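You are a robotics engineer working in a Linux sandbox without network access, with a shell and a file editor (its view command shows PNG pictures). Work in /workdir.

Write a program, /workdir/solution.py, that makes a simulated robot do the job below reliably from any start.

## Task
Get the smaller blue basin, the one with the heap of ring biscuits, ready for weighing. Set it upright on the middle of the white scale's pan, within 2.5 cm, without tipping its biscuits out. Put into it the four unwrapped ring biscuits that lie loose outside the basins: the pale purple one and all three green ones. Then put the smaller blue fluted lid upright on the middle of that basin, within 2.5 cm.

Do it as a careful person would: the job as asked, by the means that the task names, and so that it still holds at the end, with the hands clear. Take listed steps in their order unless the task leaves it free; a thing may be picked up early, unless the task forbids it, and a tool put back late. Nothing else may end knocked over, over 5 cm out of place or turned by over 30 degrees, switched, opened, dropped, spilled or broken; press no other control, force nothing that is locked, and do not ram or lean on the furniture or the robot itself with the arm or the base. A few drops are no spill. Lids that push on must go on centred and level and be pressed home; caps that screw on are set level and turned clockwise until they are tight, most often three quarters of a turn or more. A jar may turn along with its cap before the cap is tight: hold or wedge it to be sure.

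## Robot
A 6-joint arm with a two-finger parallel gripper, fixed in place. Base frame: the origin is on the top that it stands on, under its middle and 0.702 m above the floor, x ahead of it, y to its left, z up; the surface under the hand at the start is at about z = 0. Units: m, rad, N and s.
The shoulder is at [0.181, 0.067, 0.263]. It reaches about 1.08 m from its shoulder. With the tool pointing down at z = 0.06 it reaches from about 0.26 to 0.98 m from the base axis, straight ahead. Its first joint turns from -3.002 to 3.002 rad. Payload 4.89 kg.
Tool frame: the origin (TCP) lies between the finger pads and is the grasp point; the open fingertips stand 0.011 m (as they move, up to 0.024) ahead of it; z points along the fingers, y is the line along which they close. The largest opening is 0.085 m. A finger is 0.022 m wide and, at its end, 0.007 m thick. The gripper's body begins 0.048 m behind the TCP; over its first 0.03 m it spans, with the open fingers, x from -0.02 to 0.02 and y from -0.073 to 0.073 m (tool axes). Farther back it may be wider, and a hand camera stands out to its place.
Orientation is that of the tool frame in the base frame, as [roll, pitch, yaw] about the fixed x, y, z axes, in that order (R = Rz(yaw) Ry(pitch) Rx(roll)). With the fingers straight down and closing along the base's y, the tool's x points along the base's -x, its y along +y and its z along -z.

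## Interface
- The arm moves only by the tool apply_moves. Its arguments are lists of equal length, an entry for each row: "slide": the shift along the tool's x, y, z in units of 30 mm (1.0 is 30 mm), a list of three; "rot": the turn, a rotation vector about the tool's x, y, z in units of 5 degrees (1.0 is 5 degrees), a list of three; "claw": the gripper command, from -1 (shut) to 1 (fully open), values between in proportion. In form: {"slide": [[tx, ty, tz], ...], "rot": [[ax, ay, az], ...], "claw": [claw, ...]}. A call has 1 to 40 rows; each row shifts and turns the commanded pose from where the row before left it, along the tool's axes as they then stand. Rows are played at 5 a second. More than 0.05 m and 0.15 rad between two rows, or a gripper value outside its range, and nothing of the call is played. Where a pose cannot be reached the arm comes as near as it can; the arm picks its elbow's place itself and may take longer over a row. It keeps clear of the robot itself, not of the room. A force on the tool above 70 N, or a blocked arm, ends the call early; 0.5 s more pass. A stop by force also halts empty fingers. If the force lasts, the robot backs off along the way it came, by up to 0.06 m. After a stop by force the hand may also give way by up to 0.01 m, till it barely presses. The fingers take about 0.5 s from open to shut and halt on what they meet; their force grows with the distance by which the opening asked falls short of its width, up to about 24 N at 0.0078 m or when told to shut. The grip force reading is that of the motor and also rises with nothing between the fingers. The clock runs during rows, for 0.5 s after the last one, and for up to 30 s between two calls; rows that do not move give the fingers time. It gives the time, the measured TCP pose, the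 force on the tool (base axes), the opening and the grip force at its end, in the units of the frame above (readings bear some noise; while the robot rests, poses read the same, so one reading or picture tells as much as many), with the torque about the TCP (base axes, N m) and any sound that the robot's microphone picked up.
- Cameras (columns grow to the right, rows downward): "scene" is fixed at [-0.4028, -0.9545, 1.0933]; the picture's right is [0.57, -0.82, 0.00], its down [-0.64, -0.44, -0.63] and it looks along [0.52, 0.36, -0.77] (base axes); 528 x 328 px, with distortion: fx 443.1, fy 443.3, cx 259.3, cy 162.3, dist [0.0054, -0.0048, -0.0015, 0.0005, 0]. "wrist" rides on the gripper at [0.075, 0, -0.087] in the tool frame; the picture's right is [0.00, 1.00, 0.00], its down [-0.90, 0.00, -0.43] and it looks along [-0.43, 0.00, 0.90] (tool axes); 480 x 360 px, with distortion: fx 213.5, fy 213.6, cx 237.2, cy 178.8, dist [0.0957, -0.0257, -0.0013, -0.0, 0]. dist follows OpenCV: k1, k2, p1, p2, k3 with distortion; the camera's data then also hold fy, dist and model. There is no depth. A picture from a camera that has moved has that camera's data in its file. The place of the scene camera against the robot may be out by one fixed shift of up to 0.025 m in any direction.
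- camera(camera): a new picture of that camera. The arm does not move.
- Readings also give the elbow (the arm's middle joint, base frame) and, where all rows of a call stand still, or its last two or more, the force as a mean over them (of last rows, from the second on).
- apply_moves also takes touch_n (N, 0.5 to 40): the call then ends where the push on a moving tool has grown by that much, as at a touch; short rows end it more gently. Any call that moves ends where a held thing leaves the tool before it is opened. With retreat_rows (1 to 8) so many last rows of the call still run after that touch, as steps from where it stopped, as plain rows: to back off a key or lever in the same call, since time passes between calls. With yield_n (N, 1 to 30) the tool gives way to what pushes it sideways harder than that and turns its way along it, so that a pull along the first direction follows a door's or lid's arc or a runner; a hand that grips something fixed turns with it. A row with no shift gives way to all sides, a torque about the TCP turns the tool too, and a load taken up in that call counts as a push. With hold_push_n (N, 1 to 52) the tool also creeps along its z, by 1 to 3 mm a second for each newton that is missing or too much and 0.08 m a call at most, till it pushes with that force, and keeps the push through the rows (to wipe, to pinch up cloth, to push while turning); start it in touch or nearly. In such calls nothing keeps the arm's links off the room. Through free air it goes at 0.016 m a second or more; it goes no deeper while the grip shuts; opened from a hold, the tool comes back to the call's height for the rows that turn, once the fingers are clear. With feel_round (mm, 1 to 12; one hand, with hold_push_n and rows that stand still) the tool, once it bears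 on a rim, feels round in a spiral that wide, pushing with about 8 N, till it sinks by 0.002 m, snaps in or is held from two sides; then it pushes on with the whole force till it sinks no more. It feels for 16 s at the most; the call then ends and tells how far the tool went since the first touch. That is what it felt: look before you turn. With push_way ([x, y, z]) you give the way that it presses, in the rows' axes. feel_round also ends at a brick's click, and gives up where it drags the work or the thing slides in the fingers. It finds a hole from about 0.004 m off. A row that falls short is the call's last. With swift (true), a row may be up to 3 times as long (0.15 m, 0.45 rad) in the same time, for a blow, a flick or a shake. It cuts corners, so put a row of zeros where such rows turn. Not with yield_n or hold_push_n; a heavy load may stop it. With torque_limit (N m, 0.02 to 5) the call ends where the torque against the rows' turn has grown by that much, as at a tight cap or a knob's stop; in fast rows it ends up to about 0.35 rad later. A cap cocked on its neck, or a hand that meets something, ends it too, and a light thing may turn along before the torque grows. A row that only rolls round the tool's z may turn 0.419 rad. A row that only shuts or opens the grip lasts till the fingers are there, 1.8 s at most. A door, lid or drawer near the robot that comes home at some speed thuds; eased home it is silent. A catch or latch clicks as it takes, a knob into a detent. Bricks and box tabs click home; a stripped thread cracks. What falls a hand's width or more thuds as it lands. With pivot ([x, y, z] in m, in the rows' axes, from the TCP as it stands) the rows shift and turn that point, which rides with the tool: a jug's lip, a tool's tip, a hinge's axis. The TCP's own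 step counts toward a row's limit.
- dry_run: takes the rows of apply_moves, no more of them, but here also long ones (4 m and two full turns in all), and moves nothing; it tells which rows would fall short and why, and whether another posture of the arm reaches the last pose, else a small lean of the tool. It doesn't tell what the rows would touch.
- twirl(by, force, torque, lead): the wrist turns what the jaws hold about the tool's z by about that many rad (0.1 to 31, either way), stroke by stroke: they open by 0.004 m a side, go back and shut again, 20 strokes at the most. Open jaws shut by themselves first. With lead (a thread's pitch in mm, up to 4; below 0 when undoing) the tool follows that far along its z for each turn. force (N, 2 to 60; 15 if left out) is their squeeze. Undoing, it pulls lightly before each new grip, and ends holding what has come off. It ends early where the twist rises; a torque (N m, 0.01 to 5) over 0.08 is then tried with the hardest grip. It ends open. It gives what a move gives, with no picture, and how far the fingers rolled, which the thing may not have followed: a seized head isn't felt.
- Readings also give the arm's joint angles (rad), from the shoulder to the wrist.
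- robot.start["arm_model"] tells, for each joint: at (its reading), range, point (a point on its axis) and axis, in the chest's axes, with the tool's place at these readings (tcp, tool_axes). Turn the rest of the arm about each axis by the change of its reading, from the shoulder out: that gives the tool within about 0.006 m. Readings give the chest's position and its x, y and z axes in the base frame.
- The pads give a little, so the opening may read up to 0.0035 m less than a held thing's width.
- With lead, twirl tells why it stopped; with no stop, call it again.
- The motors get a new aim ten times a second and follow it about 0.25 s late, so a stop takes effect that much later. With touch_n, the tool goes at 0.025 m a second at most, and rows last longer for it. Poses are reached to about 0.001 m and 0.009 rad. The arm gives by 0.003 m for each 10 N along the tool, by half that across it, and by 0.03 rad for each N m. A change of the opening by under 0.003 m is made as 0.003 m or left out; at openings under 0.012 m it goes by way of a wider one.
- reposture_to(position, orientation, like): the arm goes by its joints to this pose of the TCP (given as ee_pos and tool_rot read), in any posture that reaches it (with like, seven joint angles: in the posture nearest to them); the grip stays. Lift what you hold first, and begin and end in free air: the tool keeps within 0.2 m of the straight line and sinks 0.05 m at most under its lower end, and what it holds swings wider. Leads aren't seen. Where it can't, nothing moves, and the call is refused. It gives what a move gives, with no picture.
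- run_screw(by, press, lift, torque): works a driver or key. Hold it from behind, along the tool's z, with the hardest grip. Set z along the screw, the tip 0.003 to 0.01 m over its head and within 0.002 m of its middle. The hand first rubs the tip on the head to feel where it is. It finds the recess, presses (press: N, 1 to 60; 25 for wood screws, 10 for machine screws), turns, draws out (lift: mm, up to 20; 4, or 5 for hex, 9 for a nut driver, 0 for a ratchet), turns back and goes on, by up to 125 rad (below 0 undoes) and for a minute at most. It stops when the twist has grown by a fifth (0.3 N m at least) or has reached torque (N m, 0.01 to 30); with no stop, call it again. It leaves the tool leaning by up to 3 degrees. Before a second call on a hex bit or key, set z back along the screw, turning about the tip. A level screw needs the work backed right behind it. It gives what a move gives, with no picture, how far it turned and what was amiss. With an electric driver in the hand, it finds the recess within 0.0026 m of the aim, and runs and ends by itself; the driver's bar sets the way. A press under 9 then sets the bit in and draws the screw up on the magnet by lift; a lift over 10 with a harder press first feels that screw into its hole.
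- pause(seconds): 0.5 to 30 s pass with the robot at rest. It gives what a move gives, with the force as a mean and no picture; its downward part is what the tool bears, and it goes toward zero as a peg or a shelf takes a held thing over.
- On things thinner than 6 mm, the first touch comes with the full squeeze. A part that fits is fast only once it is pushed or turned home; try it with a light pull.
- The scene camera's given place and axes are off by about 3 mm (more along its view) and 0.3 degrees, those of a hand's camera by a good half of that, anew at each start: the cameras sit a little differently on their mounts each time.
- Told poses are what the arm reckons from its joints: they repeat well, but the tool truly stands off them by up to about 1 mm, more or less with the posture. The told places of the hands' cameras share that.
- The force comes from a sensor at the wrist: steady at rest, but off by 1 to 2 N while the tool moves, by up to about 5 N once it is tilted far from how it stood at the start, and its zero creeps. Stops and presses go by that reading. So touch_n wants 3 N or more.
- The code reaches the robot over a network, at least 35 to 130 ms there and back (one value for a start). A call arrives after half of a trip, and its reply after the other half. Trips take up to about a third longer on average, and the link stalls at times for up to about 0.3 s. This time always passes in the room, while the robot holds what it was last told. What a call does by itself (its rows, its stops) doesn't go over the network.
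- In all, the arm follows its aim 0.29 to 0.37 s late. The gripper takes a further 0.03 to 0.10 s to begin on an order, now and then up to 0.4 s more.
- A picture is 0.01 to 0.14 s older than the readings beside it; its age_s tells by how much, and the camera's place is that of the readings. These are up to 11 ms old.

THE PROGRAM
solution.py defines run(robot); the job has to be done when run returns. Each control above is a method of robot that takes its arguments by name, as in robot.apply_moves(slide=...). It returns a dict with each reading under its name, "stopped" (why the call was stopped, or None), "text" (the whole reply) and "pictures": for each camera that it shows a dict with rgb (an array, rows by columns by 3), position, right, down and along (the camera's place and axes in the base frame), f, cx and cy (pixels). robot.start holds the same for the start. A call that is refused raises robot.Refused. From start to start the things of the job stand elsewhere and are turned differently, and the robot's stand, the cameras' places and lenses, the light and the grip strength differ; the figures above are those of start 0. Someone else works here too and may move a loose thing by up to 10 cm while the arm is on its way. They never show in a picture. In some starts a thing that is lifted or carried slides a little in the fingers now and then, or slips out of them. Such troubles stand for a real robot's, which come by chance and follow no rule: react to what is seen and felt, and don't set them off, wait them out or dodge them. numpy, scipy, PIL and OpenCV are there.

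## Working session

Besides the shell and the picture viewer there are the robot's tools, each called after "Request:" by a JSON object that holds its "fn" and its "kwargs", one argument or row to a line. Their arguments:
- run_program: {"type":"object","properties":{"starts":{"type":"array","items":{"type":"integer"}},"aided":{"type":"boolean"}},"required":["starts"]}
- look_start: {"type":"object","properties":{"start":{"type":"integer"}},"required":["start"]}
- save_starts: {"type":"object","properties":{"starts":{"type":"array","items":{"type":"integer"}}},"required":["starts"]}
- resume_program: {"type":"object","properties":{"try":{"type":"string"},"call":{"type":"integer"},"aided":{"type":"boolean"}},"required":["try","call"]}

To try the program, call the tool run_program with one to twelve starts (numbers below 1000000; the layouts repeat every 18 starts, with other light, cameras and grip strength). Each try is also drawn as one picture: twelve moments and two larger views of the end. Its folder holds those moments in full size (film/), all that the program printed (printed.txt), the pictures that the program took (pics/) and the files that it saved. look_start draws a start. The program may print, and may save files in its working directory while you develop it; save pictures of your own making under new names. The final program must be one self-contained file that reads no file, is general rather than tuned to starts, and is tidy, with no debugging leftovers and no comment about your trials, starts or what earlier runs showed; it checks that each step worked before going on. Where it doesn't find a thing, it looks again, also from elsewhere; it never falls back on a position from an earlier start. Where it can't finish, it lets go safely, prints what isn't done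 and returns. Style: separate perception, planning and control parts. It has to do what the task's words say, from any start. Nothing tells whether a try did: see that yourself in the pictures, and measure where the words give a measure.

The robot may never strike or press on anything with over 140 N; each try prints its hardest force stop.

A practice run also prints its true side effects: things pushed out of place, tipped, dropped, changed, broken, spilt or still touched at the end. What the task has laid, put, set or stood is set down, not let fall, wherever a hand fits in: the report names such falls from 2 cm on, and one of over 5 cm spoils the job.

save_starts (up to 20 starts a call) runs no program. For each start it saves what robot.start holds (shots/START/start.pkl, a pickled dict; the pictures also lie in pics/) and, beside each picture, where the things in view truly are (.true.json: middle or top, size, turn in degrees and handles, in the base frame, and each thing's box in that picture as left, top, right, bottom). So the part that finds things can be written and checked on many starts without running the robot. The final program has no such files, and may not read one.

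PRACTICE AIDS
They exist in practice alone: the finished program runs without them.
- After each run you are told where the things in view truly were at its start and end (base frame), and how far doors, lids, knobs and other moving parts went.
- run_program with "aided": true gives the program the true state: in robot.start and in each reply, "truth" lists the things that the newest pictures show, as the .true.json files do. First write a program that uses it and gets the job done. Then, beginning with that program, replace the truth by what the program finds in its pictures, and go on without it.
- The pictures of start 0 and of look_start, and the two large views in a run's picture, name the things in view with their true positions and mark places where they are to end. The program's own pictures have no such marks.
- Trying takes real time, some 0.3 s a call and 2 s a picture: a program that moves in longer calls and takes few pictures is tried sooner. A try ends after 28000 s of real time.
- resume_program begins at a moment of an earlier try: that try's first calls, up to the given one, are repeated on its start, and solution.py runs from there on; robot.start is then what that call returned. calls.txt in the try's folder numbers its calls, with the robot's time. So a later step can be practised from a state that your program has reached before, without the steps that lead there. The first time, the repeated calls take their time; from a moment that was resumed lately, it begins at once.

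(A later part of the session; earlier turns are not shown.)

```bash
cd /workdir; ls; wc -l src/* dev/*; cat build.sh faults.sh; cat src/a_head.py
```

```text
build.sh
dev
faults.sh
pics
runs
shots
solution.py
src
start0
view
   220 src/a_head.py
   195 src/b1_camera.py
   288 src/b2_finders.py
    72 src/b3_table.py
   295 src/c_plan.py
   142 src/d_control.py
   433 src/e_job.py
  1249 dev/aided_v1.py
    10 dev/b2_truth.py
    38 dev/base.py
    18 dev/cam.py
    28 dev/data.py
     8 dev/edit.py
    35 dev/exp_grip.py
    40 dev/faults.py
    34 dev/fit_scale.py
    11 dev/kintest.py
    18 dev/masktest.py
    55 dev/mock.py
    13 dev/montage.py
    36 dev/replay.py
    40 dev/replay_lid.py
    19 dev/report.py
    35 dev/roommap.py
    27 dev/stereo.py
    15 dev/test_heap.py
    17 dev/test_lid_hand.py
    56 dev/test_locate.py
    32 dev/test_rings.py
    20 dev/test_scale.py
    60 dev/trace.py
  3559 total
#!/bin/bash
# build.sh truth | dev | final
cd /workdir
B2=src/b2_finders.py; [ "$1" = truth ] && B2="src/b2_finders.py dev/b2_truth.py"
TAIL=dev/trace.py; [ "$1" = final ] && TAIL=/dev/null
cat src/a_head.py src/b1_camera.py $B2 src/b3_table.py src/c_plan.py src/d_control.py src/e_job.py $TAIL > solution.py
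python3 -c "import ast;ast.parse(open('solution.py').read())" && wc -l solution.py
#!/bin/bash
# faults.sh COUNT kind...
cd /workdir; n=$1; shift; ./build.sh dev; cat dev/faults.py >> solution.py
echo "FAULT_COUNT = $n; FAULT_KINDS = '$*'.split()" >> solution.py
"""Set the small basin on the scale, put the four loose ring biscuits into it and lid it.

The file has five parts: geometry and the things' shapes, perception (what the pictures
show), planning (where the hand may go), control (moving the arm) and the job itself.
Lengths are in metres, angles in radians and places in the robot's base frame.
"""
import copy
from collections import Counter
from dataclasses import dataclass

import cv2
import numpy as np
from scipy import ndimage
from scipy.optimize import least_squares
from scipy.spatial import cKDTree
from scipy.spatial.transform import Rotation


class Unfinished(Exception):
    """The job cannot be carried on."""


class Setback(Exception):
    """A step went wrong in a way that a new look and another attempt may mend."""


class NoWay(Setback):
    """None of a step's poses can be reached clear of the room."""


class Bump(Setback):
    """The arm was stopped where the air was taken to be free."""


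# ======================================================================================
# Geometry and the things' shapes
# ======================================================================================

UP = np.array([0.0, 0.0, 1.0])


def norm(vectors):
    return np.linalg.norm(vectors, axis=-1)


def wrapped(angle, period=2 * np.pi):
    """The angle brought into half a period on either side of zero."""
    return (angle + period / 2) % period - period / 2


def heading(angle):
    """Level unit vectors that point along the angles."""
    return np.stack([np.cos(angle), np.sin(angle), np.zeros_like(angle)], axis=-1)


def turn(vector):
    """The matrices of rotation vectors."""
    vector = np.asarray(vector, float)
    return Rotation.from_rotvec(vector.reshape(-1, 3)).as_matrix().reshape(vector.shape + (3,))


@dataclass(frozen=True)
class Frame:
    """A place with axes (the matrix's columns): of a thing's foot, or of the tool."""
    origin: np.ndarray
    axes: np.ndarray

    @classmethod
    def level(cls, origin, yaw):
        return cls(np.array(origin, float), turn(yaw * UP))

    @property
    def yaw(self):
        return np.arctan2(self.axes[1, 0], self.axes[0, 0])

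    @property
    def tilt(self):
        return np.arccos(min(1.0, abs(self.axes[2, 2])))

    def place(self, points):
        """Points of this frame, in the outer frame."""
        return np.asarray(points, float) @ self.axes.T + self.origin

    def local(self, points):
        """Points of the outer frame, in this frame."""
        return (np.asarray(points, float) - self.origin) @ self.axes

    def __matmul__(self, inner):
        return Frame(self.place(inner.origin), self.axes @ inner.axes)

    def inverse(self):
        return Frame(self.local(np.zeros(3)), self.axes.T)

    def shifted(self, by):
        return Frame(self.origin + by, self.axes)

    def backed_off(self, distance):
        """The frame moved against its own z: for the tool, away from its work."""
        return self.shifted(-distance * self.axes[:, 2])

    def levelled(self):
        return Frame.level(self.origin, self.yaw)


HALF_TURN = Frame.level(np.zeros(3), np.pi)


def is_near(frame, other, within):
    """Whether there is a frame, and it lies within a distance of another as seen from above."""
    return frame is not None and norm((frame.origin - other.origin)[:2]) < within


def hand_frame(origin, yaw, pitch=0.0, roll=0.0):
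    """The tool pointing down with its x along yaw, then turned about its own y and x."""
    axes = turn(yaw * UP) @ np.diag([1.0, -1.0, -1.0]) @ turn([0, pitch, 0]) @ turn([roll, 0, 0])
    return Frame(np.array(origin, float), axes)


def box_outline(half_x, half_y, corner, spacing=0.005):
    """Points round a rectangle with rounded corners, anticlockwise."""
    arc = np.linspace(0, np.pi / 2, 12)
    parts = [heading(arc + k * np.pi / 2)[:, :2] * corner
             + np.multiply(signs, (half_x - corner, half_y - corner))
             for k, signs in enumerate([(1, 1), (-1, 1), (-1, -1), (1, -1)])]
    return evenly_spaced(np.vstack(parts), spacing)


def evenly_spaced(corners, spacing=0.005):
    """Points at even steps round a closed polygon."""
    loop = np.vstack([corners, corners[:1]])
    along = np.concatenate([[0], np.cumsum(norm(np.diff(loop, axis=0)))])
    steps = np.linspace(0, along[-1], int(along[-1] / spacing), endpoint=False)
    return np.column_stack([np.interp(steps, along, loop[:, k]) for k in range(2)])


def mirrored(quarter):
    """The closed polygon whose first quarter is given, anticlockwise."""
    half = np.vstack([quarter, np.multiply(quarter, (-1, 1))[::-1]])
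    return np.vstack([half, -half])


def outside_box(points, halves):
    """How far points lie outside a rectangle round the origin; below zero within it."""
    return (np.abs(np.asarray(points)[..., :2]) - halves).max(axis=-1)


def distance_from_stretch(points, first, last):
    """How far points lie from the straight stretch between two places, as seen from above."""
    offsets, stretch = (points - first)[:, :2], (last - first)[:2]
    return norm(offsets - np.clip(offsets @ stretch / (stretch @ stretch), 0, 1)[:, None] * stretch)


def at_height(points, z):
    return np.column_stack([points, np.full(len(points), z)])


@dataclass(frozen=True, eq=False)
class Shape:
    """A flat-footed thing in its own frame: origin under its middle, y along its length."""
    name: str
    outline: np.ndarray     # the edge seen from above
    edge_z: float           # the height of that edge
    shell: np.ndarray       # points all over its surface

    @property
    def halves(self):
        return np.abs(self.outline).max(axis=0)

    def edge(self, frame):
        """The outline of the thing that stands at a frame."""
        return frame.place(at_height(self.outline, self.edge_z))


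TABLE_Z = 0.003                         # between the bare top and the cloths on it

BASIN_RIM_Z = 0.068
BASIN_LEDGE_Z = 0.061                   # the lid rests on this step inside the rim
BASIN_FLOOR_Z = 0.003
BASIN_FLOOR = (0.049, 0.073)            # half widths, as are the next two
BASIN_MOUTH = (0.057, 0.086)
BASIN_RECESS = (0.0655, 0.095)
BASIN_PINCH = np.array([0.0627, 0.0, 0.0542])       # the TCP when a long wall is held
BASIN_PINCH_LEAN = np.radians(35)                   # it brings the outer fingertip under the flange
BASIN_PINCH_WIDTH = 0.015
BASIN_OUTLINE = evenly_spaced(mirrored([
    (0.0805, 0.0), (0.0805, 0.083), (0.078, 0.094), (0.071, 0.103), (0.060, 0.109),
    (0.045, 0.116), (0.025, 0.120), (0.005, 0.1215)]))
BASIN = Shape("basin", BASIN_OUTLINE, 0.067, np.vstack(
    [at_height(BASIN_OUTLINE, BASIN_RIM_Z), at_height(box_outline(*BASIN_RECESS, 0.014), BASIN_RIM_Z)]
    + [at_height(box_outline(*np.add(BASIN_FLOOR, np.subtract(BASIN_MOUTH, BASIN_FLOOR) * part), 0.012),
                 BASIN_LEDGE_Z * part) for part in np.linspace(0, 1, 8)]))

LID_KNOB_Z = 0.043                      # the top of the knob
LID_DOME_Z = 0.028                      # the top of the dome round the knob
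LID_KNOB_WIDTH = 0.026
LID = Shape("lid", box_outline(0.064, 0.094, 0.012), 0.002, np.vstack(
    [at_height(box_outline(0.064 * part, 0.094 * part, 0.012 * part), z)
     for part, z in [(1.0, 0.0), (0.88, 0.015), (0.7, 0.025), (0.45, LID_DOME_Z), (0.15, LID_KNOB_Z)]]))

PAN_Z = 0.043                           # the pan's height over the table
SCALE_OUTLINE = evenly_spaced(np.vstack([
    heading(np.linspace(0, np.pi, 24))[:, :2] * (0.0817, 0.0687) + (0.0, 0.0253),
    [(-0.078, -0.115), (-0.075, -0.122), (-0.068, -0.125), (0.068, -0.125), (0.075, -0.122), (0.078, -0.115)]]))
SCALE = Shape("scale", SCALE_OUTLINE, -0.018, np.vstack(        # its origin is the middle of the pan's top
    [at_height(SCALE_OUTLINE * part, z) for part, z in [(1.0, -0.018), (0.9, 0.0), (0.6, 0.0), (0.3, 0.0)]]))

RING_RADIUS = 0.018
RING_HEIGHT = 0.015
RING = Shape("ring biscuit", heading(np.arange(12) * np.pi / 6)[:, :2] * RING_RADIUS, RING_HEIGHT / 2, np.vstack(
    [heading(np.arange(24) * np.pi / 12) * radius + z * UP
     for radius, z in [(0.012, 0.0), (RING_RADIUS, RING_HEIGHT / 2), (0.012, RING_HEIGHT)]]))

CAMERA_PLACE = np.array([0.075, 0.0, -0.087])       # in the tool frame
CAMERA_SLANT = np.arcsin(0.43)                      # of its view, toward the fingers
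WIDEST_OPENING = 0.085


def fingertip_reach(opening):
    """How far the fingertips stand ahead of the TCP; they swing forward as they shut."""
    return np.sqrt(0.05715 ** 2 - (opening / 2 - 0.0049) ** 2) - 0.032
```

```bash
cd /workdir; cat src/d_control.py src/c_plan.py
```

```text
# ======================================================================================
# Control
# ======================================================================================

class Arm:
    """Turns paths of poses into rows of apply_moves, always from the measured pose."""
    SLIDE_UNIT = 0.03
    TURN_UNIT = np.radians(5)
    TURN_STEP = 0.135
    MOST_ROWS = 40
    ROWS_A_LEG = 8
    STILL = ([0.0, 0.0, 0.0], [0.0, 0.0, 0.0])

    def __init__(self, robot, kinematics):
        self.robot = robot
        self.kinematics = kinematics
        self.reading = robot.start
        self.opening = WIDEST_OPENING       # as last asked
        self.held_width = None              # the gap when something was gripped

    @property
    def frame(self):
        axes = Rotation.from_euler("xyz", self.reading["tool_rot"]).as_matrix()
        return Frame(np.array(self.reading["ee_pos"], float), axes)

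    @property
    def gap(self):
        return self.reading["finger_gap"]

    def picture(self, camera="wrist"):
        return Picture(self.robot.camera(camera=camera)["pictures"][camera],
                       self.gap if camera == "wrist" else None)

    def line(self, *frames):
        """The path from where the tool is through the frames."""
        return np.array([self.kinematics.encode(frame) for frame in (self.frame, *frames)])

    def can_follow(self, path):
        """Ask the robot, which also knows its own body, whether the path is in reach."""
        rows = self._rows(path, 0.06, 0.3)
        if len(rows) > self.MOST_ROWS:
            rows = self._rows(path, 0.06 * len(rows) / 30, 0.3 * len(rows) / 30)
        try:
            return "every row is in reach" in self.robot.dry_run(**self._arguments(rows))["text"]
        except self.robot.Refused:
            return False

    def follow(self, path, step=0.045):
        """Go along a path through free air, and make sure that the tool has arrived."""
        stop = self._play(self._rows(path, step, self.TURN_STEP, ease=True) + [self.STILL])
        if stop:
            raise Bump(f"the arm was {stop}")
        if norm(self.frame.origin - path[-1, :3]) > 0.012:
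            raise Setback("the arm fell short of its aim")

    def carry(self, path, step):
        """Follow a path leg by leg, and make sure after each that the load sits as it did."""
        along = np.concatenate([[0], np.cumsum(self._efforts(path, step, self.TURN_STEP))])
        legs = np.minimum(along / along[-1], 0.999) * np.ceil(along[-1] / self.ROWS_A_LEG) // 1
        for leg in np.unique(legs[1:]):
            self.follow(np.vstack([self.line(), path[1:][legs[1:] == leg]]), step)
            before, self.held_width = self.held_width, self.gap
            if abs(self.gap - before) > 0.002:
                raise Setback("what is held has slid in the fingers")

    def go(self, *frames, step=0.03):
        self.follow(self.line(*frames), step)

    def feel_toward(self, frame, step=0.0025):
        """Go slowly toward a frame, up to the first touch; return the distance that was left."""
        self._play(self._rows(self.line(frame), step, 0.05), touch_n=3.0)
        return norm(self.frame.origin - frame.origin)

    def open(self, opening):
        self.held_width = None
        self._set_fingers(opening)

    def grip_firmly(self, width):
        """Shut the fingers on a rigid part, which must turn out to be about this wide."""
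        self._set_fingers(0.0)
        self._confirm_grip(width)

    def grip_gently(self, width):
        """Shut the fingers on something brittle step by step, till it keeps them apart."""
        for shortfall in (0.002, 0.005, 0.008):
            self._set_fingers(width - shortfall)
            if self._blocked():
                break
        self._confirm_grip(width)

    def _blocked(self):
        return self.gap > self.opening + 0.0016

    def _confirm_grip(self, width):
        if not self._blocked() or abs(self.gap - width) > 0.006:
            raise Setback(f"the fingers stopped at {self.gap:.3f} m instead of {width:.3f} m")
        self.held_width = self.gap

    def _set_fingers(self, opening):
        self.opening = opening
        self._play([self.STILL] * 2)

    @staticmethod
    def _efforts(path, step, turn_step):
        """How many rows it takes from each pose of a path to the next."""
        moves = np.diff(path, axis=0)
        return np.maximum(norm(moves[:, :3]) / step, (np.abs(moves[:, 3]) + norm(moves[:, 4:])) / turn_step) + 1e-9

    def _rows(self, path, step, turn_step, ease=False):
        """Cut a path into rows of even length, with a gentler first and last one if wanted."""
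        along = np.concatenate([[0], np.cumsum(self._efforts(path, step, turn_step))])
        shares = np.ones(max(1, int(np.ceil(along[-1] - 0.8 * ease))))
        if ease:
            shares = np.concatenate([[0.5], shares, [0.3]])
        marks = np.concatenate([[0], np.cumsum(shares)]) * along[-1] / shares.sum()
        poses = np.column_stack([np.interp(marks, along, column) for column in path.T])
        axes = self.kinematics.axes(poses)
        slides = np.einsum("nij,ni->nj", axes[:-1], np.diff(poses[:, :3], axis=0))
        turns = Rotation.from_matrix(axes[:-1].transpose(0, 2, 1) @ axes[1:]).as_rotvec()
        return list(zip((slides / self.SLIDE_UNIT).tolist(), (turns / self.TURN_UNIT).tolist()))

    def _arguments(self, rows):
        claw = float(np.clip(2 * self.opening / WIDEST_OPENING - 1, -1, 1))
        return {"slide": [slide for slide, _ in rows], "rot": [rot for _, rot in rows],
                "claw": [claw] * len(rows)}

    def _play(self, rows, **options):
        """Play rows till they end or the robot stops them; return why it did, or None."""
        for first in range(0, len(rows), self.MOST_ROWS):
            try:
                self.reading = self.robot.apply_moves(**self._arguments(rows[first:first + self.MOST_ROWS]), **options)
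            except self.robot.Refused as refusal:
                raise Setback(f"a move was refused ({refusal})") from refusal
            stop = self.reading["stopped"]
            if self.held_width and (self.gap < (self.held_width + self.opening) / 2 or "left the tool" in (stop or "")):
                self.held_width = None
                raise Setback("what was held slipped out of the fingers")
            if stop:
                return stop
        return None


# ======================================================================================
# Planning
# ======================================================================================

class Kinematics:
    """The arm in the posture that it starts in: elbow up, wrist short of the tool.

    Tool poses are handled as rows of x, y, z, yaw and the two level parts of the lean.
    Their yaw is unwound so that a blend of two rows keeps off the last joint's stops.
    """
    STRETCH_RESERVE = 0.009
    ROLL_RESERVE = 0.2

    def __init__(self, start):
        model = start["arm_model"]
        points = np.add(model["point"], start["chest position"])
        tcp = np.add(model["tcp"], start["chest position"])
        left, last_axis = np.array(model["axis"][1]), np.array(model["axis"][6])
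        self.base = np.array([points[0, 0], points[0, 1], points[1, 2]])
        self.upper_arm = norm(np.cross(points[3] - points[1], left))
        self.forearm = norm(np.cross(points[4] - points[3], left))
        self.forearm_offset = (points[4] - self.base) @ left
        self.wrist_offset = (points[5] - self.base) @ left
        self.wrist_link = norm(np.cross(points[6] - points[5], last_axis))
        self.hand_length = (tcp - points[5]) @ last_axis
        self.roll_limit = model["range"][6][1] - self.ROLL_RESERVE

    def bearing(self, point):
        """The direction of a point from the first joint."""
        return np.arctan2(point[..., 1] - self.base[1], point[..., 0] - self.base[0])

    def swing(self, wrist):
        """The first joint's angle for a place of the wrist."""
        distance = np.maximum(norm((wrist - self.base)[..., :2]), self.wrist_offset)
        return self.bearing(wrist) - np.arcsin(self.wrist_offset / distance)

    def encode(self, frame):
        fingers = frame.axes[:, 2]
        lean = fingers[:2] / np.sinc(np.arccos(np.clip(-fingers[2], -1, 1)) / np.pi)
        upright = turn([-lean[1], lean[0], 0]) @ frame.axes
        neutral = self.swing(frame.origin - self.hand_length * fingers) + np.pi
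        yaw = neutral + wrapped(np.arctan2(upright[1, 0], upright[0, 0]) - neutral)
        return np.array([*frame.origin, yaw, *lean])

    @staticmethod
    def axes(poses):
        lean = np.stack([poses[..., 5], -poses[..., 4], np.zeros_like(poses[..., 4])], axis=-1)
        return turn(lean) @ turn(poses[..., 3:4] * UP) @ np.diag([1.0, -1.0, -1.0])

    def solve(self, poses):
        """For each pose: whether it is in reach, the last joint's angle, and balls round the links."""
        axes = self.axes(poses)
        fingers = axes[..., 2]
        wrist = poses[:, :3] - self.hand_length * fingers
        swing = self.swing(wrist)
        ahead, left = heading(swing), heading(swing + np.pi / 2)
        link = np.cross(fingers, left)
        link /= norm(link)[:, None]
        bend = wrist - self.wrist_link * link
        forearm_end = bend - (self.wrist_offset - self.forearm_offset) * left
        out, up = np.sum((bend - self.base) * ahead, axis=1), bend[:, 2] - self.base[2]
        span = np.hypot(out, up)
        cosine = (self.upper_arm ** 2 + span ** 2 - self.forearm ** 2) / (2 * self.upper_arm * span)
        rise = (np.arctan2(up, out) + np.arccos(np.clip(cosine, -1, 1)))[:, None]
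        elbow = (self.base + self.forearm_offset * left
                 + self.upper_arm * (np.cos(rise) * ahead + np.sin(rise) * UP))
        plain_roll = swing + np.pi - poses[:, 3]
        roll = np.arctan2(np.sum(link * axes[..., 1], axis=1), -np.sum(link * axes[..., 0], axis=1))
        roll = plain_roll + wrapped(roll - plain_roll)
        in_reach = ((span < self.upper_arm + self.forearm - self.STRETCH_RESERVE) & (out > 0.1)
                    & (span > 0.17) & (np.abs(roll) < self.roll_limit))
        centres = [wrist + 0.05 * fingers, wrist, wrist - 0.02 * fingers, (wrist + bend) / 2, bend,
                   bend - 0.02 * link, (bend + forearm_end) / 2, forearm_end - 0.02 * left]
        centres += [forearm_end + part * (elbow - forearm_end) for part in np.linspace(0, 0.75, 6)]
        return in_reach, roll, np.stack(centres, axis=1)


LINK_RADIUS = 0.048


def hand_balls(opening):
    """Balls (x, y, z, radius in the tool frame) that cover the gripper and its camera."""
    pad, tip = opening / 2, fingertip_reach(opening)
    finger = [(0.007, pad + 0.004, tip - 0.004, 0.0045), (0.006, pad + 0.005, tip - 0.018, 0.006),
              (0.005, pad + 0.010, tip - 0.034, 0.010), (0.006, pad + 0.020, tip - 0.051, 0.013),
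              (0.005, 0.042 + pad / 3, tip - 0.070, 0.015), (0.003, 0.055, -0.068, 0.018)]
    balls = [(sx * x, sy * y, z, radius) for x, y, z, radius in finger for sx in (1, -1) for sy in (1, -1)]
    return np.array(balls + [(0, 0, -0.07, 0.025), (0, 0, -0.11, 0.045), (0, 0, -0.15, 0.048),
                             (0.078, 0, -0.097, 0.025), (0.05, 0, -0.125, 0.02), (-0.045, 0, -0.11, 0.03)])


@dataclass
class Load:
    """A thing in the hand: its frame there, and the tool's frame when it was taken."""
    shape: Shape
    in_hand: Frame
    taken_at: Frame
    colour: str = "blue"

    def shell(self, tool):
        return (tool @ self.in_hand).place(self.shape.shell)

    def balls(self):
        points = self.in_hand.place(self.shape.shell[::3])
        return np.column_stack([points, np.full(len(points), 0.003)])


class Obstacles:
    """What stands on the table, for asking how near a ball comes to it."""

    def __init__(self, relief, extra=()):
        self.relief = relief
        self.tree = cKDTree(np.vstack([relief.surface_points(), [[0.0, 0.0, -1.0]], *extra]))

    def distance(self, points):
        near = self.tree.query(points, distance_upper_bound=0.15)[0].clip(max=0.15)
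        top = self.relief.height_at(points)
        return np.where((top > 0) & (points[..., 2] < top), -near, near)


class Planner:
    """Chooses poses and paths of the hand that are in reach and clear of the room."""
    LINK_MARGIN = 0.015         # kept by the arm's links on top of the hand's margin
    RISES = np.concatenate([np.arange(0, 0.12, 0.01), np.arange(0.12, 0.42, 0.03)])

    def __init__(self, kinematics):
        self.kinematics = kinematics

    def clearance(self, poses, balls, obstacles):
        """The room left round hand and arm at each pose; minus infinity where it is out of reach."""
        in_reach, _, links = self.kinematics.solve(poses)
        hand = poses[:, None, :3] + balls[:, :3] @ self.kinematics.axes(poses).transpose(0, 2, 1)
        room = np.minimum((obstacles.distance(hand) - balls[:, 3]).min(axis=1),
                          obstacles.distance(links).min(axis=1) - LINK_RADIUS - self.LINK_MARGIN)
        return np.where(in_reach, room, -np.inf)

    def rank(self, start, options, balls, obstacles, margin):
        """Sort options, each a cost and the frames that it passes, and drop the impossible ones.

        Too little room, much turning and the last joint's stops add to the cost.
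        """
        poses = np.array([[self.kinematics.encode(frame) for frame in frames] for _, frames in options])
        room = self.clearance(poses.reshape(-1, 6), balls, obstacles).reshape(len(options), -1).min(axis=1)
        roll = np.abs(self.kinematics.solve(poses.reshape(-1, 6))[1]).reshape(len(options), -1).max(axis=1)
        here = self.kinematics.encode(start)
        turning = np.abs(np.diff(poses[..., 3], prepend=here[3])).sum(axis=1)
        costs = ([cost for cost, _ in options] + 5 * np.clip(1 - room / margin, 0, None) + 0.04 * roll ** 2
                 + 0.15 * turning + 0.5 * norm(poses[:, 0, :3] - here[:3]))
        return [options[k][1] for k in np.argsort(costs) if room[k] > 0]

    def routes(self, start, goal, balls, obstacles, margin, carrying=False):
        """Paths of poses that rise just enough to clear what lies between two frames, the best first.

        A load stays low, and over bare table where a modest detour allows it.
        """
        first, last = self.kinematics.encode(start), self.kinematics.encode(goal)
        chord = last - first
        count = int(max(norm(chord[:3]) / 0.02, norm(chord[3:]) / 0.1, 1)) + 1
        parts = np.linspace(0, 1, count + 1)[:, None]
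        sideways = np.array([-chord[1], chord[0], 0, 0, 0, 0])
        ends = self.clearance(np.array([first, last]), balls, obstacles).clip(0, margin) - 1e-6
        found = []
        for bow in (0, 0.12, -0.12, 0.24, -0.24, 0.36, -0.36):
            line = first + parts * chord + bow * 4 * parts * (1 - parts) * sideways
            if carrying:
                line[1:-1, 2] = min(first[2], last[2])
            along = np.concatenate([[0], np.cumsum(norm(np.diff(line[:, :2], axis=0)))])
            wanted = np.minimum(margin, np.minimum(ends[0] + along, ends[1] + along[-1] - along))
            path = self._raised(line, along, wanted, balls, obstacles)
            if path is not None:
                cost = (along[-1] + 2 * np.mean(path[:, 2] - line[:, 2])
                        + 2 * carrying * obstacles.relief.crowding(line[:, :2]).mean())
                found.append((cost, np.vstack([first, path, last])))
        return [path for _, path in sorted(found, key=lambda route: route[0])]

    def _raised(self, line, along, wanted, balls, obstacles):
        """The line with each pose raised till it has the wanted room, evened out to gentle slopes."""
        need = np.full(len(line), np.nan)
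        need[[0, -1]] = 0
        for rise in self.RISES:
            left = np.flatnonzero(np.isnan(need))
            if not len(left):
                break
            room = self.clearance(line[left] + rise * np.eye(6)[2], balls, obstacles)
            need[left[room >= wanted[left]]] = rise
        if np.isnan(need).any():
            return None
        heights = line[:, 2] + ndimage.maximum_filter1d(need, 3)
        path = line.copy()
        path[:, 2] = (heights - np.abs(along[:, None] - along)).max(axis=1)
        return path if self.kinematics.solve(path)[0][1:-1].all() else None

    def view_options(self, target, height, baseline):
        """Pairs of tool frames, side by side, from which the hand camera looks down at a target."""
        above_axis = np.radians(13)
        options = []
        for yaw in self.kinematics.bearing(target) + np.pi + np.radians(np.arange(-120, 121, 30)):
            for slant in np.radians([0, 10, 20, 30, 40]):
                frame = hand_frame(np.zeros(3), yaw, CAMERA_SLANT - above_axis - slant)
                camera = target + height * (np.tan(slant) * heading(yaw) + UP)
                frame = frame.shifted(camera - frame.place(CAMERA_PLACE))
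                sides = [frame.shifted(way * baseline / 2 * frame.axes[:, 1]) for way in (1, -1)]
                options += [(3 * slant ** 2, sides), (3 * slant ** 2, sides[::-1])]
        return options

    @staticmethod
    def ring_options(ring):
        """Ways to take a ring by its outside, from the hover frame down to the gripping frame.

        The hand leans only about the line along which it shuts, so the pads stay upright,
        and the lower corner of the fingertips ends just over the table.
        """
        options = []
        for pitch in np.radians([0, 8, -8, 16, -16, 24, -24, 32, -32, 38, -38]):
            sine, cosine = abs(np.sin(pitch)), np.cos(pitch)
            across = min(0.012 * sine, 0.006)
            behind_tip = (RING.edge_z - 0.002 - (0.011 - across) * sine) / cosine
            contact = [np.sign(pitch) * -across, 0, fingertip_reach(2 * RING_RADIUS) - behind_tip]
            for yaw in np.radians(np.arange(0, 360, 15)):
                frame = hand_frame(np.zeros(3), yaw, pitch)
                grip = frame.shifted(ring.place(RING.edge_z * UP) - frame.place(contact))
                options.append((4 * pitch ** 2, [grip.backed_off(0.05), grip.backed_off(0.025),
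                                                 grip.shifted(0.03 * UP), grip]))
        return options

    @staticmethod
    def basin_options(basin, pan):
        """Ways to pinch a long wall and set the basin along the scale.

        The outer fingertip props the wall from under the flange, so the basin cannot droop.
        Each way goes through the hover frame, the gripping frame and the frame at the scale.
        """
        options = []
        for way in (1, -1):
            pinch = hand_frame(BASIN_PINCH, way * np.pi / 2, roll=way * BASIN_PINCH_LEAN)
            for wall in (Frame.level(np.zeros(3), 0), HALF_TURN):
                for berth in (pan, pan @ HALF_TURN):
                    grip = basin @ wall @ pinch
                    options.append((0, [grip.backed_off(0.06), grip, berth @ wall @ pinch]))
        return options

    @staticmethod
    def lid_options(lid, basin):
        """Ways to take the lid's knob and seat the lid, through the same three frames."""
        knob = (LID_DOME_Z + fingertip_reach(LID_KNOB_WIDTH)) * UP
        seat = basin.shifted(BASIN_LEDGE_Z * basin.axes[:, 2])
        options = []
        for quarter in range(4):
            pinch = hand_frame(knob, quarter * np.pi / 2)
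            for berth in (seat, seat @ HALF_TURN):
                options.append((0.5 * (quarter % 2), [(lid @ pinch).backed_off(0.06), lid @ pinch, berth @ pinch]))
        return options

    @staticmethod
    def way_out(lid, basin):
        """The level shift that takes the lid out from under the basin's flange."""
        away = (lid.origin - basin.origin) * (1, 1, 0)
        for shift in np.arange(0, 0.1, 0.004)[:, None] * away / max(norm(away), 1e-6):
            if outside_box(basin.local(LID.edge(lid) + shift), BASIN.halves).min() > 0.01:
                return shift
        return np.zeros(3)

    @staticmethod
    def resting_options(here, taken_at):
        """Ways to set a load down between here and where it was taken, the nearer the better."""
        options = []
        for part in np.linspace(0, 1, 11):
            bend = Rotation.from_matrix(taken_at.axes @ here.axes.T).as_rotvec()
            place = taken_at.origin + (1 - part) * (here.origin - taken_at.origin) * (1, 1, 0)
            rest = Frame(place + 0.012 * UP, turn(part * bend) @ here.axes)
            options.append((3 * part, [rest.shifted(0.04 * UP), rest]))
        return options

    @staticmethod
    def drop_options(basin, heap, ring_in_hand):
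        """Ways to set a held ring down on the heap; the lower it comes to lie, the better."""
        pad = RING_RADIUS + 0.005
        tips = [(x, y, fingertip_reach(2 * RING_RADIUS)) for x in (-0.008, 0.008) for y in (-pad, pad)]
        options = []
        for way in (1, -1):
            for along in np.linspace(-0.05, 0.05, 11):
                lean = way * np.clip(6 * (abs(along) - 0.02), 0, None) * np.sign(along)
                hand = hand_frame(np.zeros(3), np.arccos(way), roll=lean)
                ring = hand @ ring_in_hand
                lowest = np.vstack([ring.place(RING.shell), hand.place(tips)])
                middle = ring.place(RING.edge_z * UP)
                for across in np.linspace(-0.027, 0.027, 7):
                    shift = np.array([across - middle[0], along - middle[1], 0])
                    floor = np.maximum(heap.height_at(lowest + shift), BASIN_FLOOR_Z)
                    rest = hand.shifted(shift + UP * (np.max(floor - lowest[:, 2]) + 0.002))
                    over = rest.shifted(UP * (BASIN_RIM_Z + 0.02 - rest.origin[2] - lowest[:, 2].min()))
                    options.append((150 * (rest.origin[2] + middle[2]) + 2 * lean ** 2, [basin @ over, basin @ rest]))
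        return options
```

```bash
cd /workdir; cat src/e_job.py
```

```text
class Pilot:
    """Takes the hand to the best of a step's options, clear of what is known of the table."""
    TRAVEL_MARGIN = 0.025
    CARRY_MARGIN = 0.018

    def __init__(self, arm, planner, table):
        self.arm = arm
        self.planner = planner
        self.table = table

    def reach(self, options, margin, without=(), load=None):
        """Go to the first frame of the best option that is wholly in reach; return its frames.

        The things in `without` are left out of account for the options themselves. On the
        way there they count, unless the hand has a load.
        """
        balls, relief = hand_balls(self.arm.gap), self.table.relief.padded()
        at_work = Obstacles(relief, self.table.solids(*without))
        if load:
            balls, on_the_way, room = np.vstack([balls, load.balls()]), at_work, self.CARRY_MARGIN
        else:
            on_the_way, room = Obstacles(relief, self.table.solids()), self.TRAVEL_MARGIN
        ranked = self.planner.rank(self.arm.frame, options, balls, at_work, margin)[:12]
        for frames in ranked:
            paths = self.planner.routes(self.arm.frame, frames[0], balls, on_the_way, room, bool(load))
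            for path in paths[:24 // len(ranked)]:
                if self.arm.can_follow(np.vstack([path, self.arm.line(*frames)[1:]])):
                    if load:
                        self.arm.carry(path, step=0.035 if load.shape is RING else 0.025)
                    else:
                        self.arm.follow(path)
                    return frames
        raise NoWay("there is no clear way for the arm")

    def note_bump(self):
        """Take something to stand right under those links that are not over bare table."""
        links = self.planner.kinematics.solve(self.arm.line())[2][0]
        self.table.bumps.append(links[self.table.relief.crowding(links[:, :2]) > 0.5] - LINK_RADIUS * UP)


# ======================================================================================
# The job
# ======================================================================================

class Scout:
    """Moves the hand camera about to find things, and keeps the table's record up to date."""
    HIGH = 0.5          # the camera's height for an overview, which clears all on the table
    CLOSE = 0.27

    def __init__(self, arm, planner, pilot, table):
        self.arm = arm
        self.planner = planner
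        self.pilot = pilot
        self.table = table
        self.base = planner.kinematics.base * (1, 1, 0)
        self.overviewed = []
        self.surveyed = False

    def survey(self, wanted):
        """Map the surroundings of everything that the job needs before the hand goes low."""
        self._look_at_scene()
        raised = self.arm.line(self.arm.frame.shifted(UP * (self.HIGH - 0.1 - self.arm.frame.origin[2])))
        if raised[1, 2] > raised[0, 2] and self.arm.can_follow(raised):
            self.arm.follow(raised)
        self.find(SCALE, self.HIGH)
        rings = [ring for colour, count in wanted.items() for ring in self.table.likely_rings([colour])[:count]]
        places = [ring.frame.origin for ring in rings] + [frame.origin for frame in self.table.places.values()]
        while places:
            places.sort(key=lambda place: -norm(place - self.arm.frame.origin))
            self._map_around(places.pop())
        self.surveyed = True

    def find(self, shape, height=CLOSE):
        """The frame of a thing, from a look of its own or after a search, unless that is known."""
        if shape in self.table.checked:
            return self.table.places[shape]
        for _ in self._wider_looks(self.table.places.get(shape)):
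            if shape in self.table.places and self._check(shape, height):
                return self.table.places[shape]
        raise Unfinished(f"the {shape.name} was not found")

    def find_ring(self, colours):
        """A loose, unwrapped ring of one of the colours from a close look, after a search if need be; or None."""
        first_guess = next((ring.frame for ring in self.table.likely_rings(colours, most_doubt=1.2)), None)
        for looks in self._wider_looks(first_guess):
            while guesses := self.table.likely_rings(colours, most_doubt=min(1.2 + 0.1 * looks, 2.0)):
                if ring := self._check_ring(guesses[0]):
                    return ring
        return None

    def glance(self, shape, guess, load=None):
        """A thing's frame from where the hand is, past its load if it has one, or None."""
        picture = self.arm.picture().without([load.shell(self.arm.frame)] if load else [], 5)
        return FINDERS[shape].confirm([picture], guess)

    def glance_at_ring(self, ring):
        """The ring as seen from where the hand is, or None."""
        found = find_rings([self.arm.picture()], ring.frame.origin[2])
        return next((other for other in found if other.distance(ring.frame.origin) < 0.012), None)

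    def _check(self, shape, height):
        """Look at the recorded place of a thing; correct the record, or strike the thing off."""
        if height < self.HIGH:
            self._map_around(self.table.places[shape].origin)
        guess = self.table.places[shape]
        pictures = self._take_pair(guess.origin, height)
        del self.table.places[shape]
        if frame := FINDERS[shape].search(pictures, guess):
            self.table.note(shape, frame)
            self.table.checked.add(shape)
        points, noise = self._map(pictures, guess.origin, height)
        if frame and shape is BASIN:
            self.table.heap = Heap.seen(frame, pictures[0], points, noise)
        return frame is not None

    def _check_ring(self, guess):
        """Look at the recorded place of a ring; return the unwrapped ring that is there, or None."""
        place = guess.frame.origin
        self._map_around(place)
        pictures = self._take_pair(place, self.CLOSE)
        self._map(pictures, place, self.CLOSE)
        self.table.rings = [ring for ring in self.table.rings if ring is not guess]
        near = [ring for ring in self._note_rings(pictures) if ring.distance(place) < 0.05]
        self.table.passed_over += [ring.frame.origin for ring in near if not ring.bare]
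        near = [ring for ring in near if ring.bare and ring.colour == guess.colour]
        return min(near, key=lambda ring: ring.distance(place), default=None)

    def _wider_looks(self, last_seen):
        """Yield the count of looks taken: at once, and after each of a series of ever wider ones round a frame."""
        middle = (last_seen or self.table.places.get(BASIN) or self.arm.frame).origin * (1, 1, 0)
        places = [middle, *middle + 0.3 * heading(np.arange(6) * np.pi / 3)]
        yield 0
        for looks, place in enumerate(places, 1):
            if 0.25 < norm(place - self.base) < 1.1 and self._overview(place):
                if looks in (1, 4):
                    self._look_at_scene()
                yield looks
        self._look_at_scene()
        yield len(places) + 1

    def _look_at_scene(self):
        self._note_all([self.arm.picture("scene")])

    def _map_around(self, place):
        """Take an overview of a place, and of furniture near the arm's way to it, unless that is done."""
        if all(norm((place - done)[:2]) > 0.18 for done in self.overviewed):
            self._overview(place * (1, 1, 0))
        for _ in range(4):
            frontier = self.table.relief.furniture_frontier()
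            for done, radius in [(self.base, 0.25)] + [(done, 0.1) for done in self.overviewed]:
                frontier = frontier[norm((frontier - done)[:, :2]) > radius]
            distances = distance_from_stretch(frontier, self.base, place)
            if not np.any(distances < 0.22) or not self._overview(frontier[distances.argmin()]):
                break

    def _overview(self, target):
        """Map a place from high up; return whether the camera could get there."""
        try:
            pictures = self._take_pair(target, self.HIGH)
        except NoWay:
            return False
        self._map(pictures, target, self.HIGH)
        return True

    def _take_pair(self, target, height):
        """Two pictures of a place, taken side by side."""
        options = self.planner.view_options(target, height, baseline=0.02 + 0.08 * height)
        _, beside = self.pilot.reach(options, margin=0.04)
        first = self.arm.picture()
        self.arm.go(beside)
        return [first, self.arm.picture()]

    def _map(self, pictures, target, height):
        """Add a pair to the relief, and an overview's things to the record; return its points."""
        if height >= self.HIGH:
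            self.overviewed.append(target)
            self._note_all(pictures)
        points, noise = stereo_points(*pictures)
        self.table.absorb(pictures[0], points, noise)
        return points, noise

    def _note_all(self, pictures):
        for shape in (SCALE, BASIN, LID):
            guess = self.table.places.get(shape)
            in_view = guess is None or pictures[0].shows(shape.edge(guess)).mean() > 0.8
            if in_view and shape not in self.table.checked and (frame := FINDERS[shape].search(pictures, guess)):
                self.table.note(shape, frame)
        self._note_rings(pictures)

    def _note_rings(self, pictures):
        pictures = [self.table.rest_of(picture, 2) for picture in pictures]
        found = [ring for ring in find_rings(pictures) if self.table.beyond_mouth(ring.frame.origin) > 0]
        self.table.note_rings(found, pictures)
        return found


class Handler:
    """Takes things up and sets them down again, by sight and by touch."""
    LIFT = 0.028                # of a load over what it is taken from or set on
    BASIN_OPENING = 0.042
    LID_OPENING = LID_KNOB_WIDTH + 0.02
    RING_OPENING = 2 * RING_RADIUS + 0.02
    LID_TWISTS = np.radians([0, 2.5, -2.5, 5, -5, 7.5, -7.5, 10, -10, 0])      # its round knob may turn in the fingers

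    def __init__(self, arm, planner, pilot, scout, table):
        self.arm = arm
        self.planner = planner
        self.pilot = pilot
        self.scout = scout
        self.table = table
        self.load = None
        self.scale_missed_at = None     # if a full look finds it there again, the basin had merely hidden it

    def set_basin_on_scale(self):
        basin, scale = self.table.places[BASIN], self.table.places[SCALE]
        self.arm.open(self.BASIN_OPENING)
        _, grip, berth = self.pilot.reach(self.planner.basin_options(basin, scale), 0.006, without=[BASIN])
        self._take(BASIN, grip, BASIN_PINCH_WIDTH)
        self.arm.carry(self.arm.line(self.arm.frame.shifted(self.LIFT * UP)), step=0.012)
        self._carry_to(berth.shifted(self.LIFT * UP))
        seen = self.scout.glance(SCALE, scale, self.load)
        if not (is_near(seen, scale, 0.018) or is_near(self.scale_missed_at, scale, 0.008)):
            self.scale_missed_at = scale
            self.table.checked.discard(SCALE)
            self._carry_to(self.load.taken_at.shifted((PAN_Z + self.LIFT) * UP))
            raise Setback("the scale is not where it was")
        self._set_down(berth, self.BASIN_OPENING)

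    def take_ring(self, ring):
        self.arm.open(self.RING_OPENING)
        grip = self.pilot.reach(self.planner.ring_options(ring.frame), 0.012, without=[ring])[-1]
        seen = self.scout.glance_at_ring(ring)
        if seen is None:
            raise Setback("the ring biscuit is not where it was")
        grip = grip.shifted(seen.frame.origin - ring.frame.origin)
        self.arm.go(grip.backed_off(0.018))
        if self.arm.feel_toward(grip.backed_off(-0.014)) > 0.02:
            raise Setback("the fingers met something over the table")
        swing = fingertip_reach(2 * RING_RADIUS) - fingertip_reach(self.RING_OPENING)
        self.arm.go(self.arm.frame.backed_off(swing + 0.0025))
        self.arm.grip_gently(2 * RING_RADIUS)
        self.table.rings.remove(ring)
        self.load = Load(RING, grip.inverse() @ seen.frame, self.arm.frame, ring.colour)

    def lay_ring_in_basin(self):
        basin = self.table.places[BASIN]
        self.table.checked.discard(BASIN)
        self.arm.go(self.arm.frame.shifted(self.LIFT * UP), step=0.015)
        options = self.planner.drop_options(basin, self.table.heap.relief, self.load.in_hand)
        over, rest = self.pilot.reach(options, 0.006, [self.table.heap], self.load)
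        if not is_near(self.scout.glance(BASIN, basin, self.load), basin, 0.012):
            raise Setback("the basin is not where it was")
        self.arm.go(rest.shifted(0.02 * UP), step=0.02)
        self.arm.feel_toward(rest.shifted(-0.02 * UP), step=0.002)
        self._release(self.arm.gap + 0.008)
        self.arm.go(over)

    def put_lid_on_basin(self):
        lid, basin = self.table.places[LID], self.table.places[BASIN]
        self.arm.open(self.LID_OPENING)
        _, grip, seat = self.pilot.reach(self.planner.lid_options(lid, basin), 0.006, without=[LID])
        self._take(LID, grip, LID_KNOB_WIDTH)
        self.table.checked.discard(BASIN)
        start, way_out, berth = self.arm.frame, self.planner.way_out(lid, basin), seat @ self.load.in_hand
        rise = max(seat.origin[2] - start.origin[2], 0.02) + self.LIFT
        self.arm.go(start.shifted(0.045 * UP), start.shifted(0.06 * UP + way_out), start.shifted(rise * UP + way_out),
                    step=0.015)
        if held := self.scout.glance(LID, self.arm.frame @ self.load.in_hand):
            self.load.in_hand = self.arm.frame.inverse() @ held
        seat = berth @ self.load.in_hand.inverse()
        self._carry_to(seat.shifted(self.LIFT * UP))
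        seen = self.scout.glance(BASIN, basin, self.load)
        if seen is None:
            raise Setback("the basin is not where it was")
        self._set_down(seen @ basin.inverse() @ seat, self.LID_OPENING, self.LID_TWISTS)

    def let_go(self):
        """Set what is held down on bare table, let go and draw back."""
        for move in (self._carry_to_bare_table, self._lower, self._draw_back):
            try:
                move()
            except Setback as setback:
                print(f"While letting go, {setback}.")

    def _take(self, shape, grip, width):
        """From the hover frame, look once more and grip the thing."""
        planned_for = self.table.places[shape]
        seen = self.scout.glance(shape, planned_for)
        self.table.note(shape, seen or planned_for)
        if not is_near(seen, planned_for, 0.015):
            raise Setback(f"the {shape.name} is not where it was")
        grip = seen @ planned_for.inverse() @ grip
        self.arm.go(grip.backed_off(0.03))
        if self.arm.feel_toward(grip, step=0.004) > 0.007:
            raise Setback(f"the fingers met something on their way to the {shape.name}")
        self.arm.grip_firmly(width)
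        self.load = Load(shape, grip.inverse() @ seen, self.arm.frame)

    def _load_itself(self):
        """What the record holds of the load, which is no obstacle to it."""
        return [self.load.shape, self.table.heap] if self.load.shape is BASIN else [self.load.shape]

    def _carry_to(self, frame):
        self.pilot.reach([(0, [frame])], 0.01, self._load_itself(), self.load)

    def _set_down(self, frame, opening, twists=(0.0,)):
        """Lower the load onto a frame till it is borne, let go and draw back.

        As long as it is borne too high, it is lifted and tried with the next of the twists.
        """
        for twist in twists:
            twisted = frame @ Frame.level(np.zeros(3), twist)
            self.arm.go(twisted.shifted(0.02 * UP), step=0.012)
            height = self.arm.feel_toward(twisted.shifted(-0.02 * UP)) - 0.02
            if height < -0.018:
                raise Setback(f"nothing bore the {self.load.shape.name}")
            if height < 0.004:
                break
        self._release(opening)
        self.arm.go(self.arm.frame.backed_off(0.06))

    def _release(self, opening):
        """Open the fingers, and record where the load is to be looked for."""
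        load, self.load = self.load, None
        if load:
            frame, fell = (self.arm.frame @ load.in_hand).levelled(), self.arm.held_width is None
            if fell:
                frame = frame.shifted((TABLE_Z - frame.origin[2]) * UP)
            if load.shape is RING:
                self.table.note_ring_let_go(load.colour, frame, fell)
            else:
                self.table.note(load.shape, frame)
        self.arm.open(opening)

    def _carry_to_bare_table(self):
        if self.arm.held_width:
            self.arm.go(self.arm.frame.shifted(0.04 * UP), step=0.015)
            sagging = self.arm.frame.inverse() @ (self.arm.frame @ self.load.in_hand).shifted(-0.04 * UP)
            self.pilot.reach(self.planner.resting_options(self.arm.frame, self.load.taken_at), 0.01,
                             self._load_itself(), Load(self.load.shape, sagging, self.load.taken_at))

    def _lower(self):
        if self.arm.held_width:
            self.arm.feel_toward(self.arm.frame.shifted(-self.arm.frame.origin[2] * UP), step=0.004)

    def _draw_back(self):
        self._release(min(max(self.arm.gap + 0.012, self.BASIN_OPENING), WIDEST_OPENING))
        self.arm.go(self.arm.frame.backed_off(0.05))


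class Job:
    """Works at the first step that a look shows to be undone, till there is none."""
    RINGS = Counter(purple=1, green=3)
    MOST_ROUNDS = 25
    MOST_BUMPS = 3

    def __init__(self, robot):
        kinematics = Kinematics(robot.start)
        arm, planner = Arm(robot, kinematics), Planner(kinematics)
        self.table = Table()
        self.pilot = Pilot(arm, planner, self.table)
        self.scout = Scout(arm, planner, self.pilot, self.table)
        self.handler = Handler(arm, planner, self.pilot, self.scout, self.table)
        self.steps = [("look the table over", lambda: self.scout.surveyed, lambda: self.scout.survey(self.RINGS)),
                      ("set the basin on the scale", self._basin_is_on_scale, self.handler.set_basin_on_scale),
                      ("put the loose biscuits into the basin", lambda: not self._missing_rings(), self._add_ring),
                      ("put the lid on the basin", self._lid_is_on, self.handler.put_lid_on_basin)]
        self.steps_done = 0

    def carry_out(self):
        try:
            for _ in range(self.MOST_ROUNDS):
                if self._work_a_round():
                    print("The job is done.")
                    return
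            reason = "too many attempts failed"
        except Unfinished as unfinished:
            reason = unfinished
        self.handler.let_go()
        print(f"Stopped, as {reason}. Not done: {'; '.join(step[0] for step in self.steps[self.steps_done:])}.")

    def _work_a_round(self):
        """Do the first step that is undone, and get over a setback; return whether there was none to do."""
        try:
            for self.steps_done, (_, is_done, do) in enumerate(self.steps):
                if not is_done():
                    do()
                    return False
            return True
        except Setback as setback:
            print(f"Looking again, as {setback}.")
            if isinstance(setback, Bump):
                self.pilot.note_bump()
            if len(self.table.bumps) >= self.MOST_BUMPS:
                raise Unfinished("the arm keeps meeting things") from setback
            self.handler.let_go()
            self.table.relief.distrust()
            return False

    def _basin_is_on_scale(self):
        """The basin is set down anew unless it is well within what the task allows, or filled and within that."""
        scale = self.scout.find(SCALE)
        return stands_on(self.scout.find(BASIN), scale, 0.012 if self._missing_rings() else 0.021)

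    def _missing_rings(self):
        return self.RINGS - self.table.laid_in

    def _add_ring(self):
        missing = self._missing_rings()
        if ring := self.scout.find_ring(missing):
            self.handler.take_ring(ring)
            self.handler.lay_ring_in_basin()
        elif lost := missing - self.table.fallen_near:
            raise Unfinished(f"no loose {' or '.join(lost)} ring biscuit was found")
        else:
            print("What slipped by the basin lies nowhere outside it, so it is taken to have fallen in.")
            self.table.laid_in += missing

    def _lid_is_on(self):
        lid, rim = self.scout.find(LID), self.table.places[BASIN].shifted(BASIN_RIM_Z * UP)
        return stands_on(lid, rim, 0.012) and abs(wrapped(lid.yaw - rim.yaw, np.pi)) < np.radians(10)


def stands_on(thing, support, within):
    """Whether a thing stands upright on the middle of a support."""
    return (is_near(thing, support, within) and abs(thing.origin[2] - support.origin[2]) < 0.015
            and thing.tilt < np.radians(6))


def run(robot):
    Job(robot).carry_out()
```

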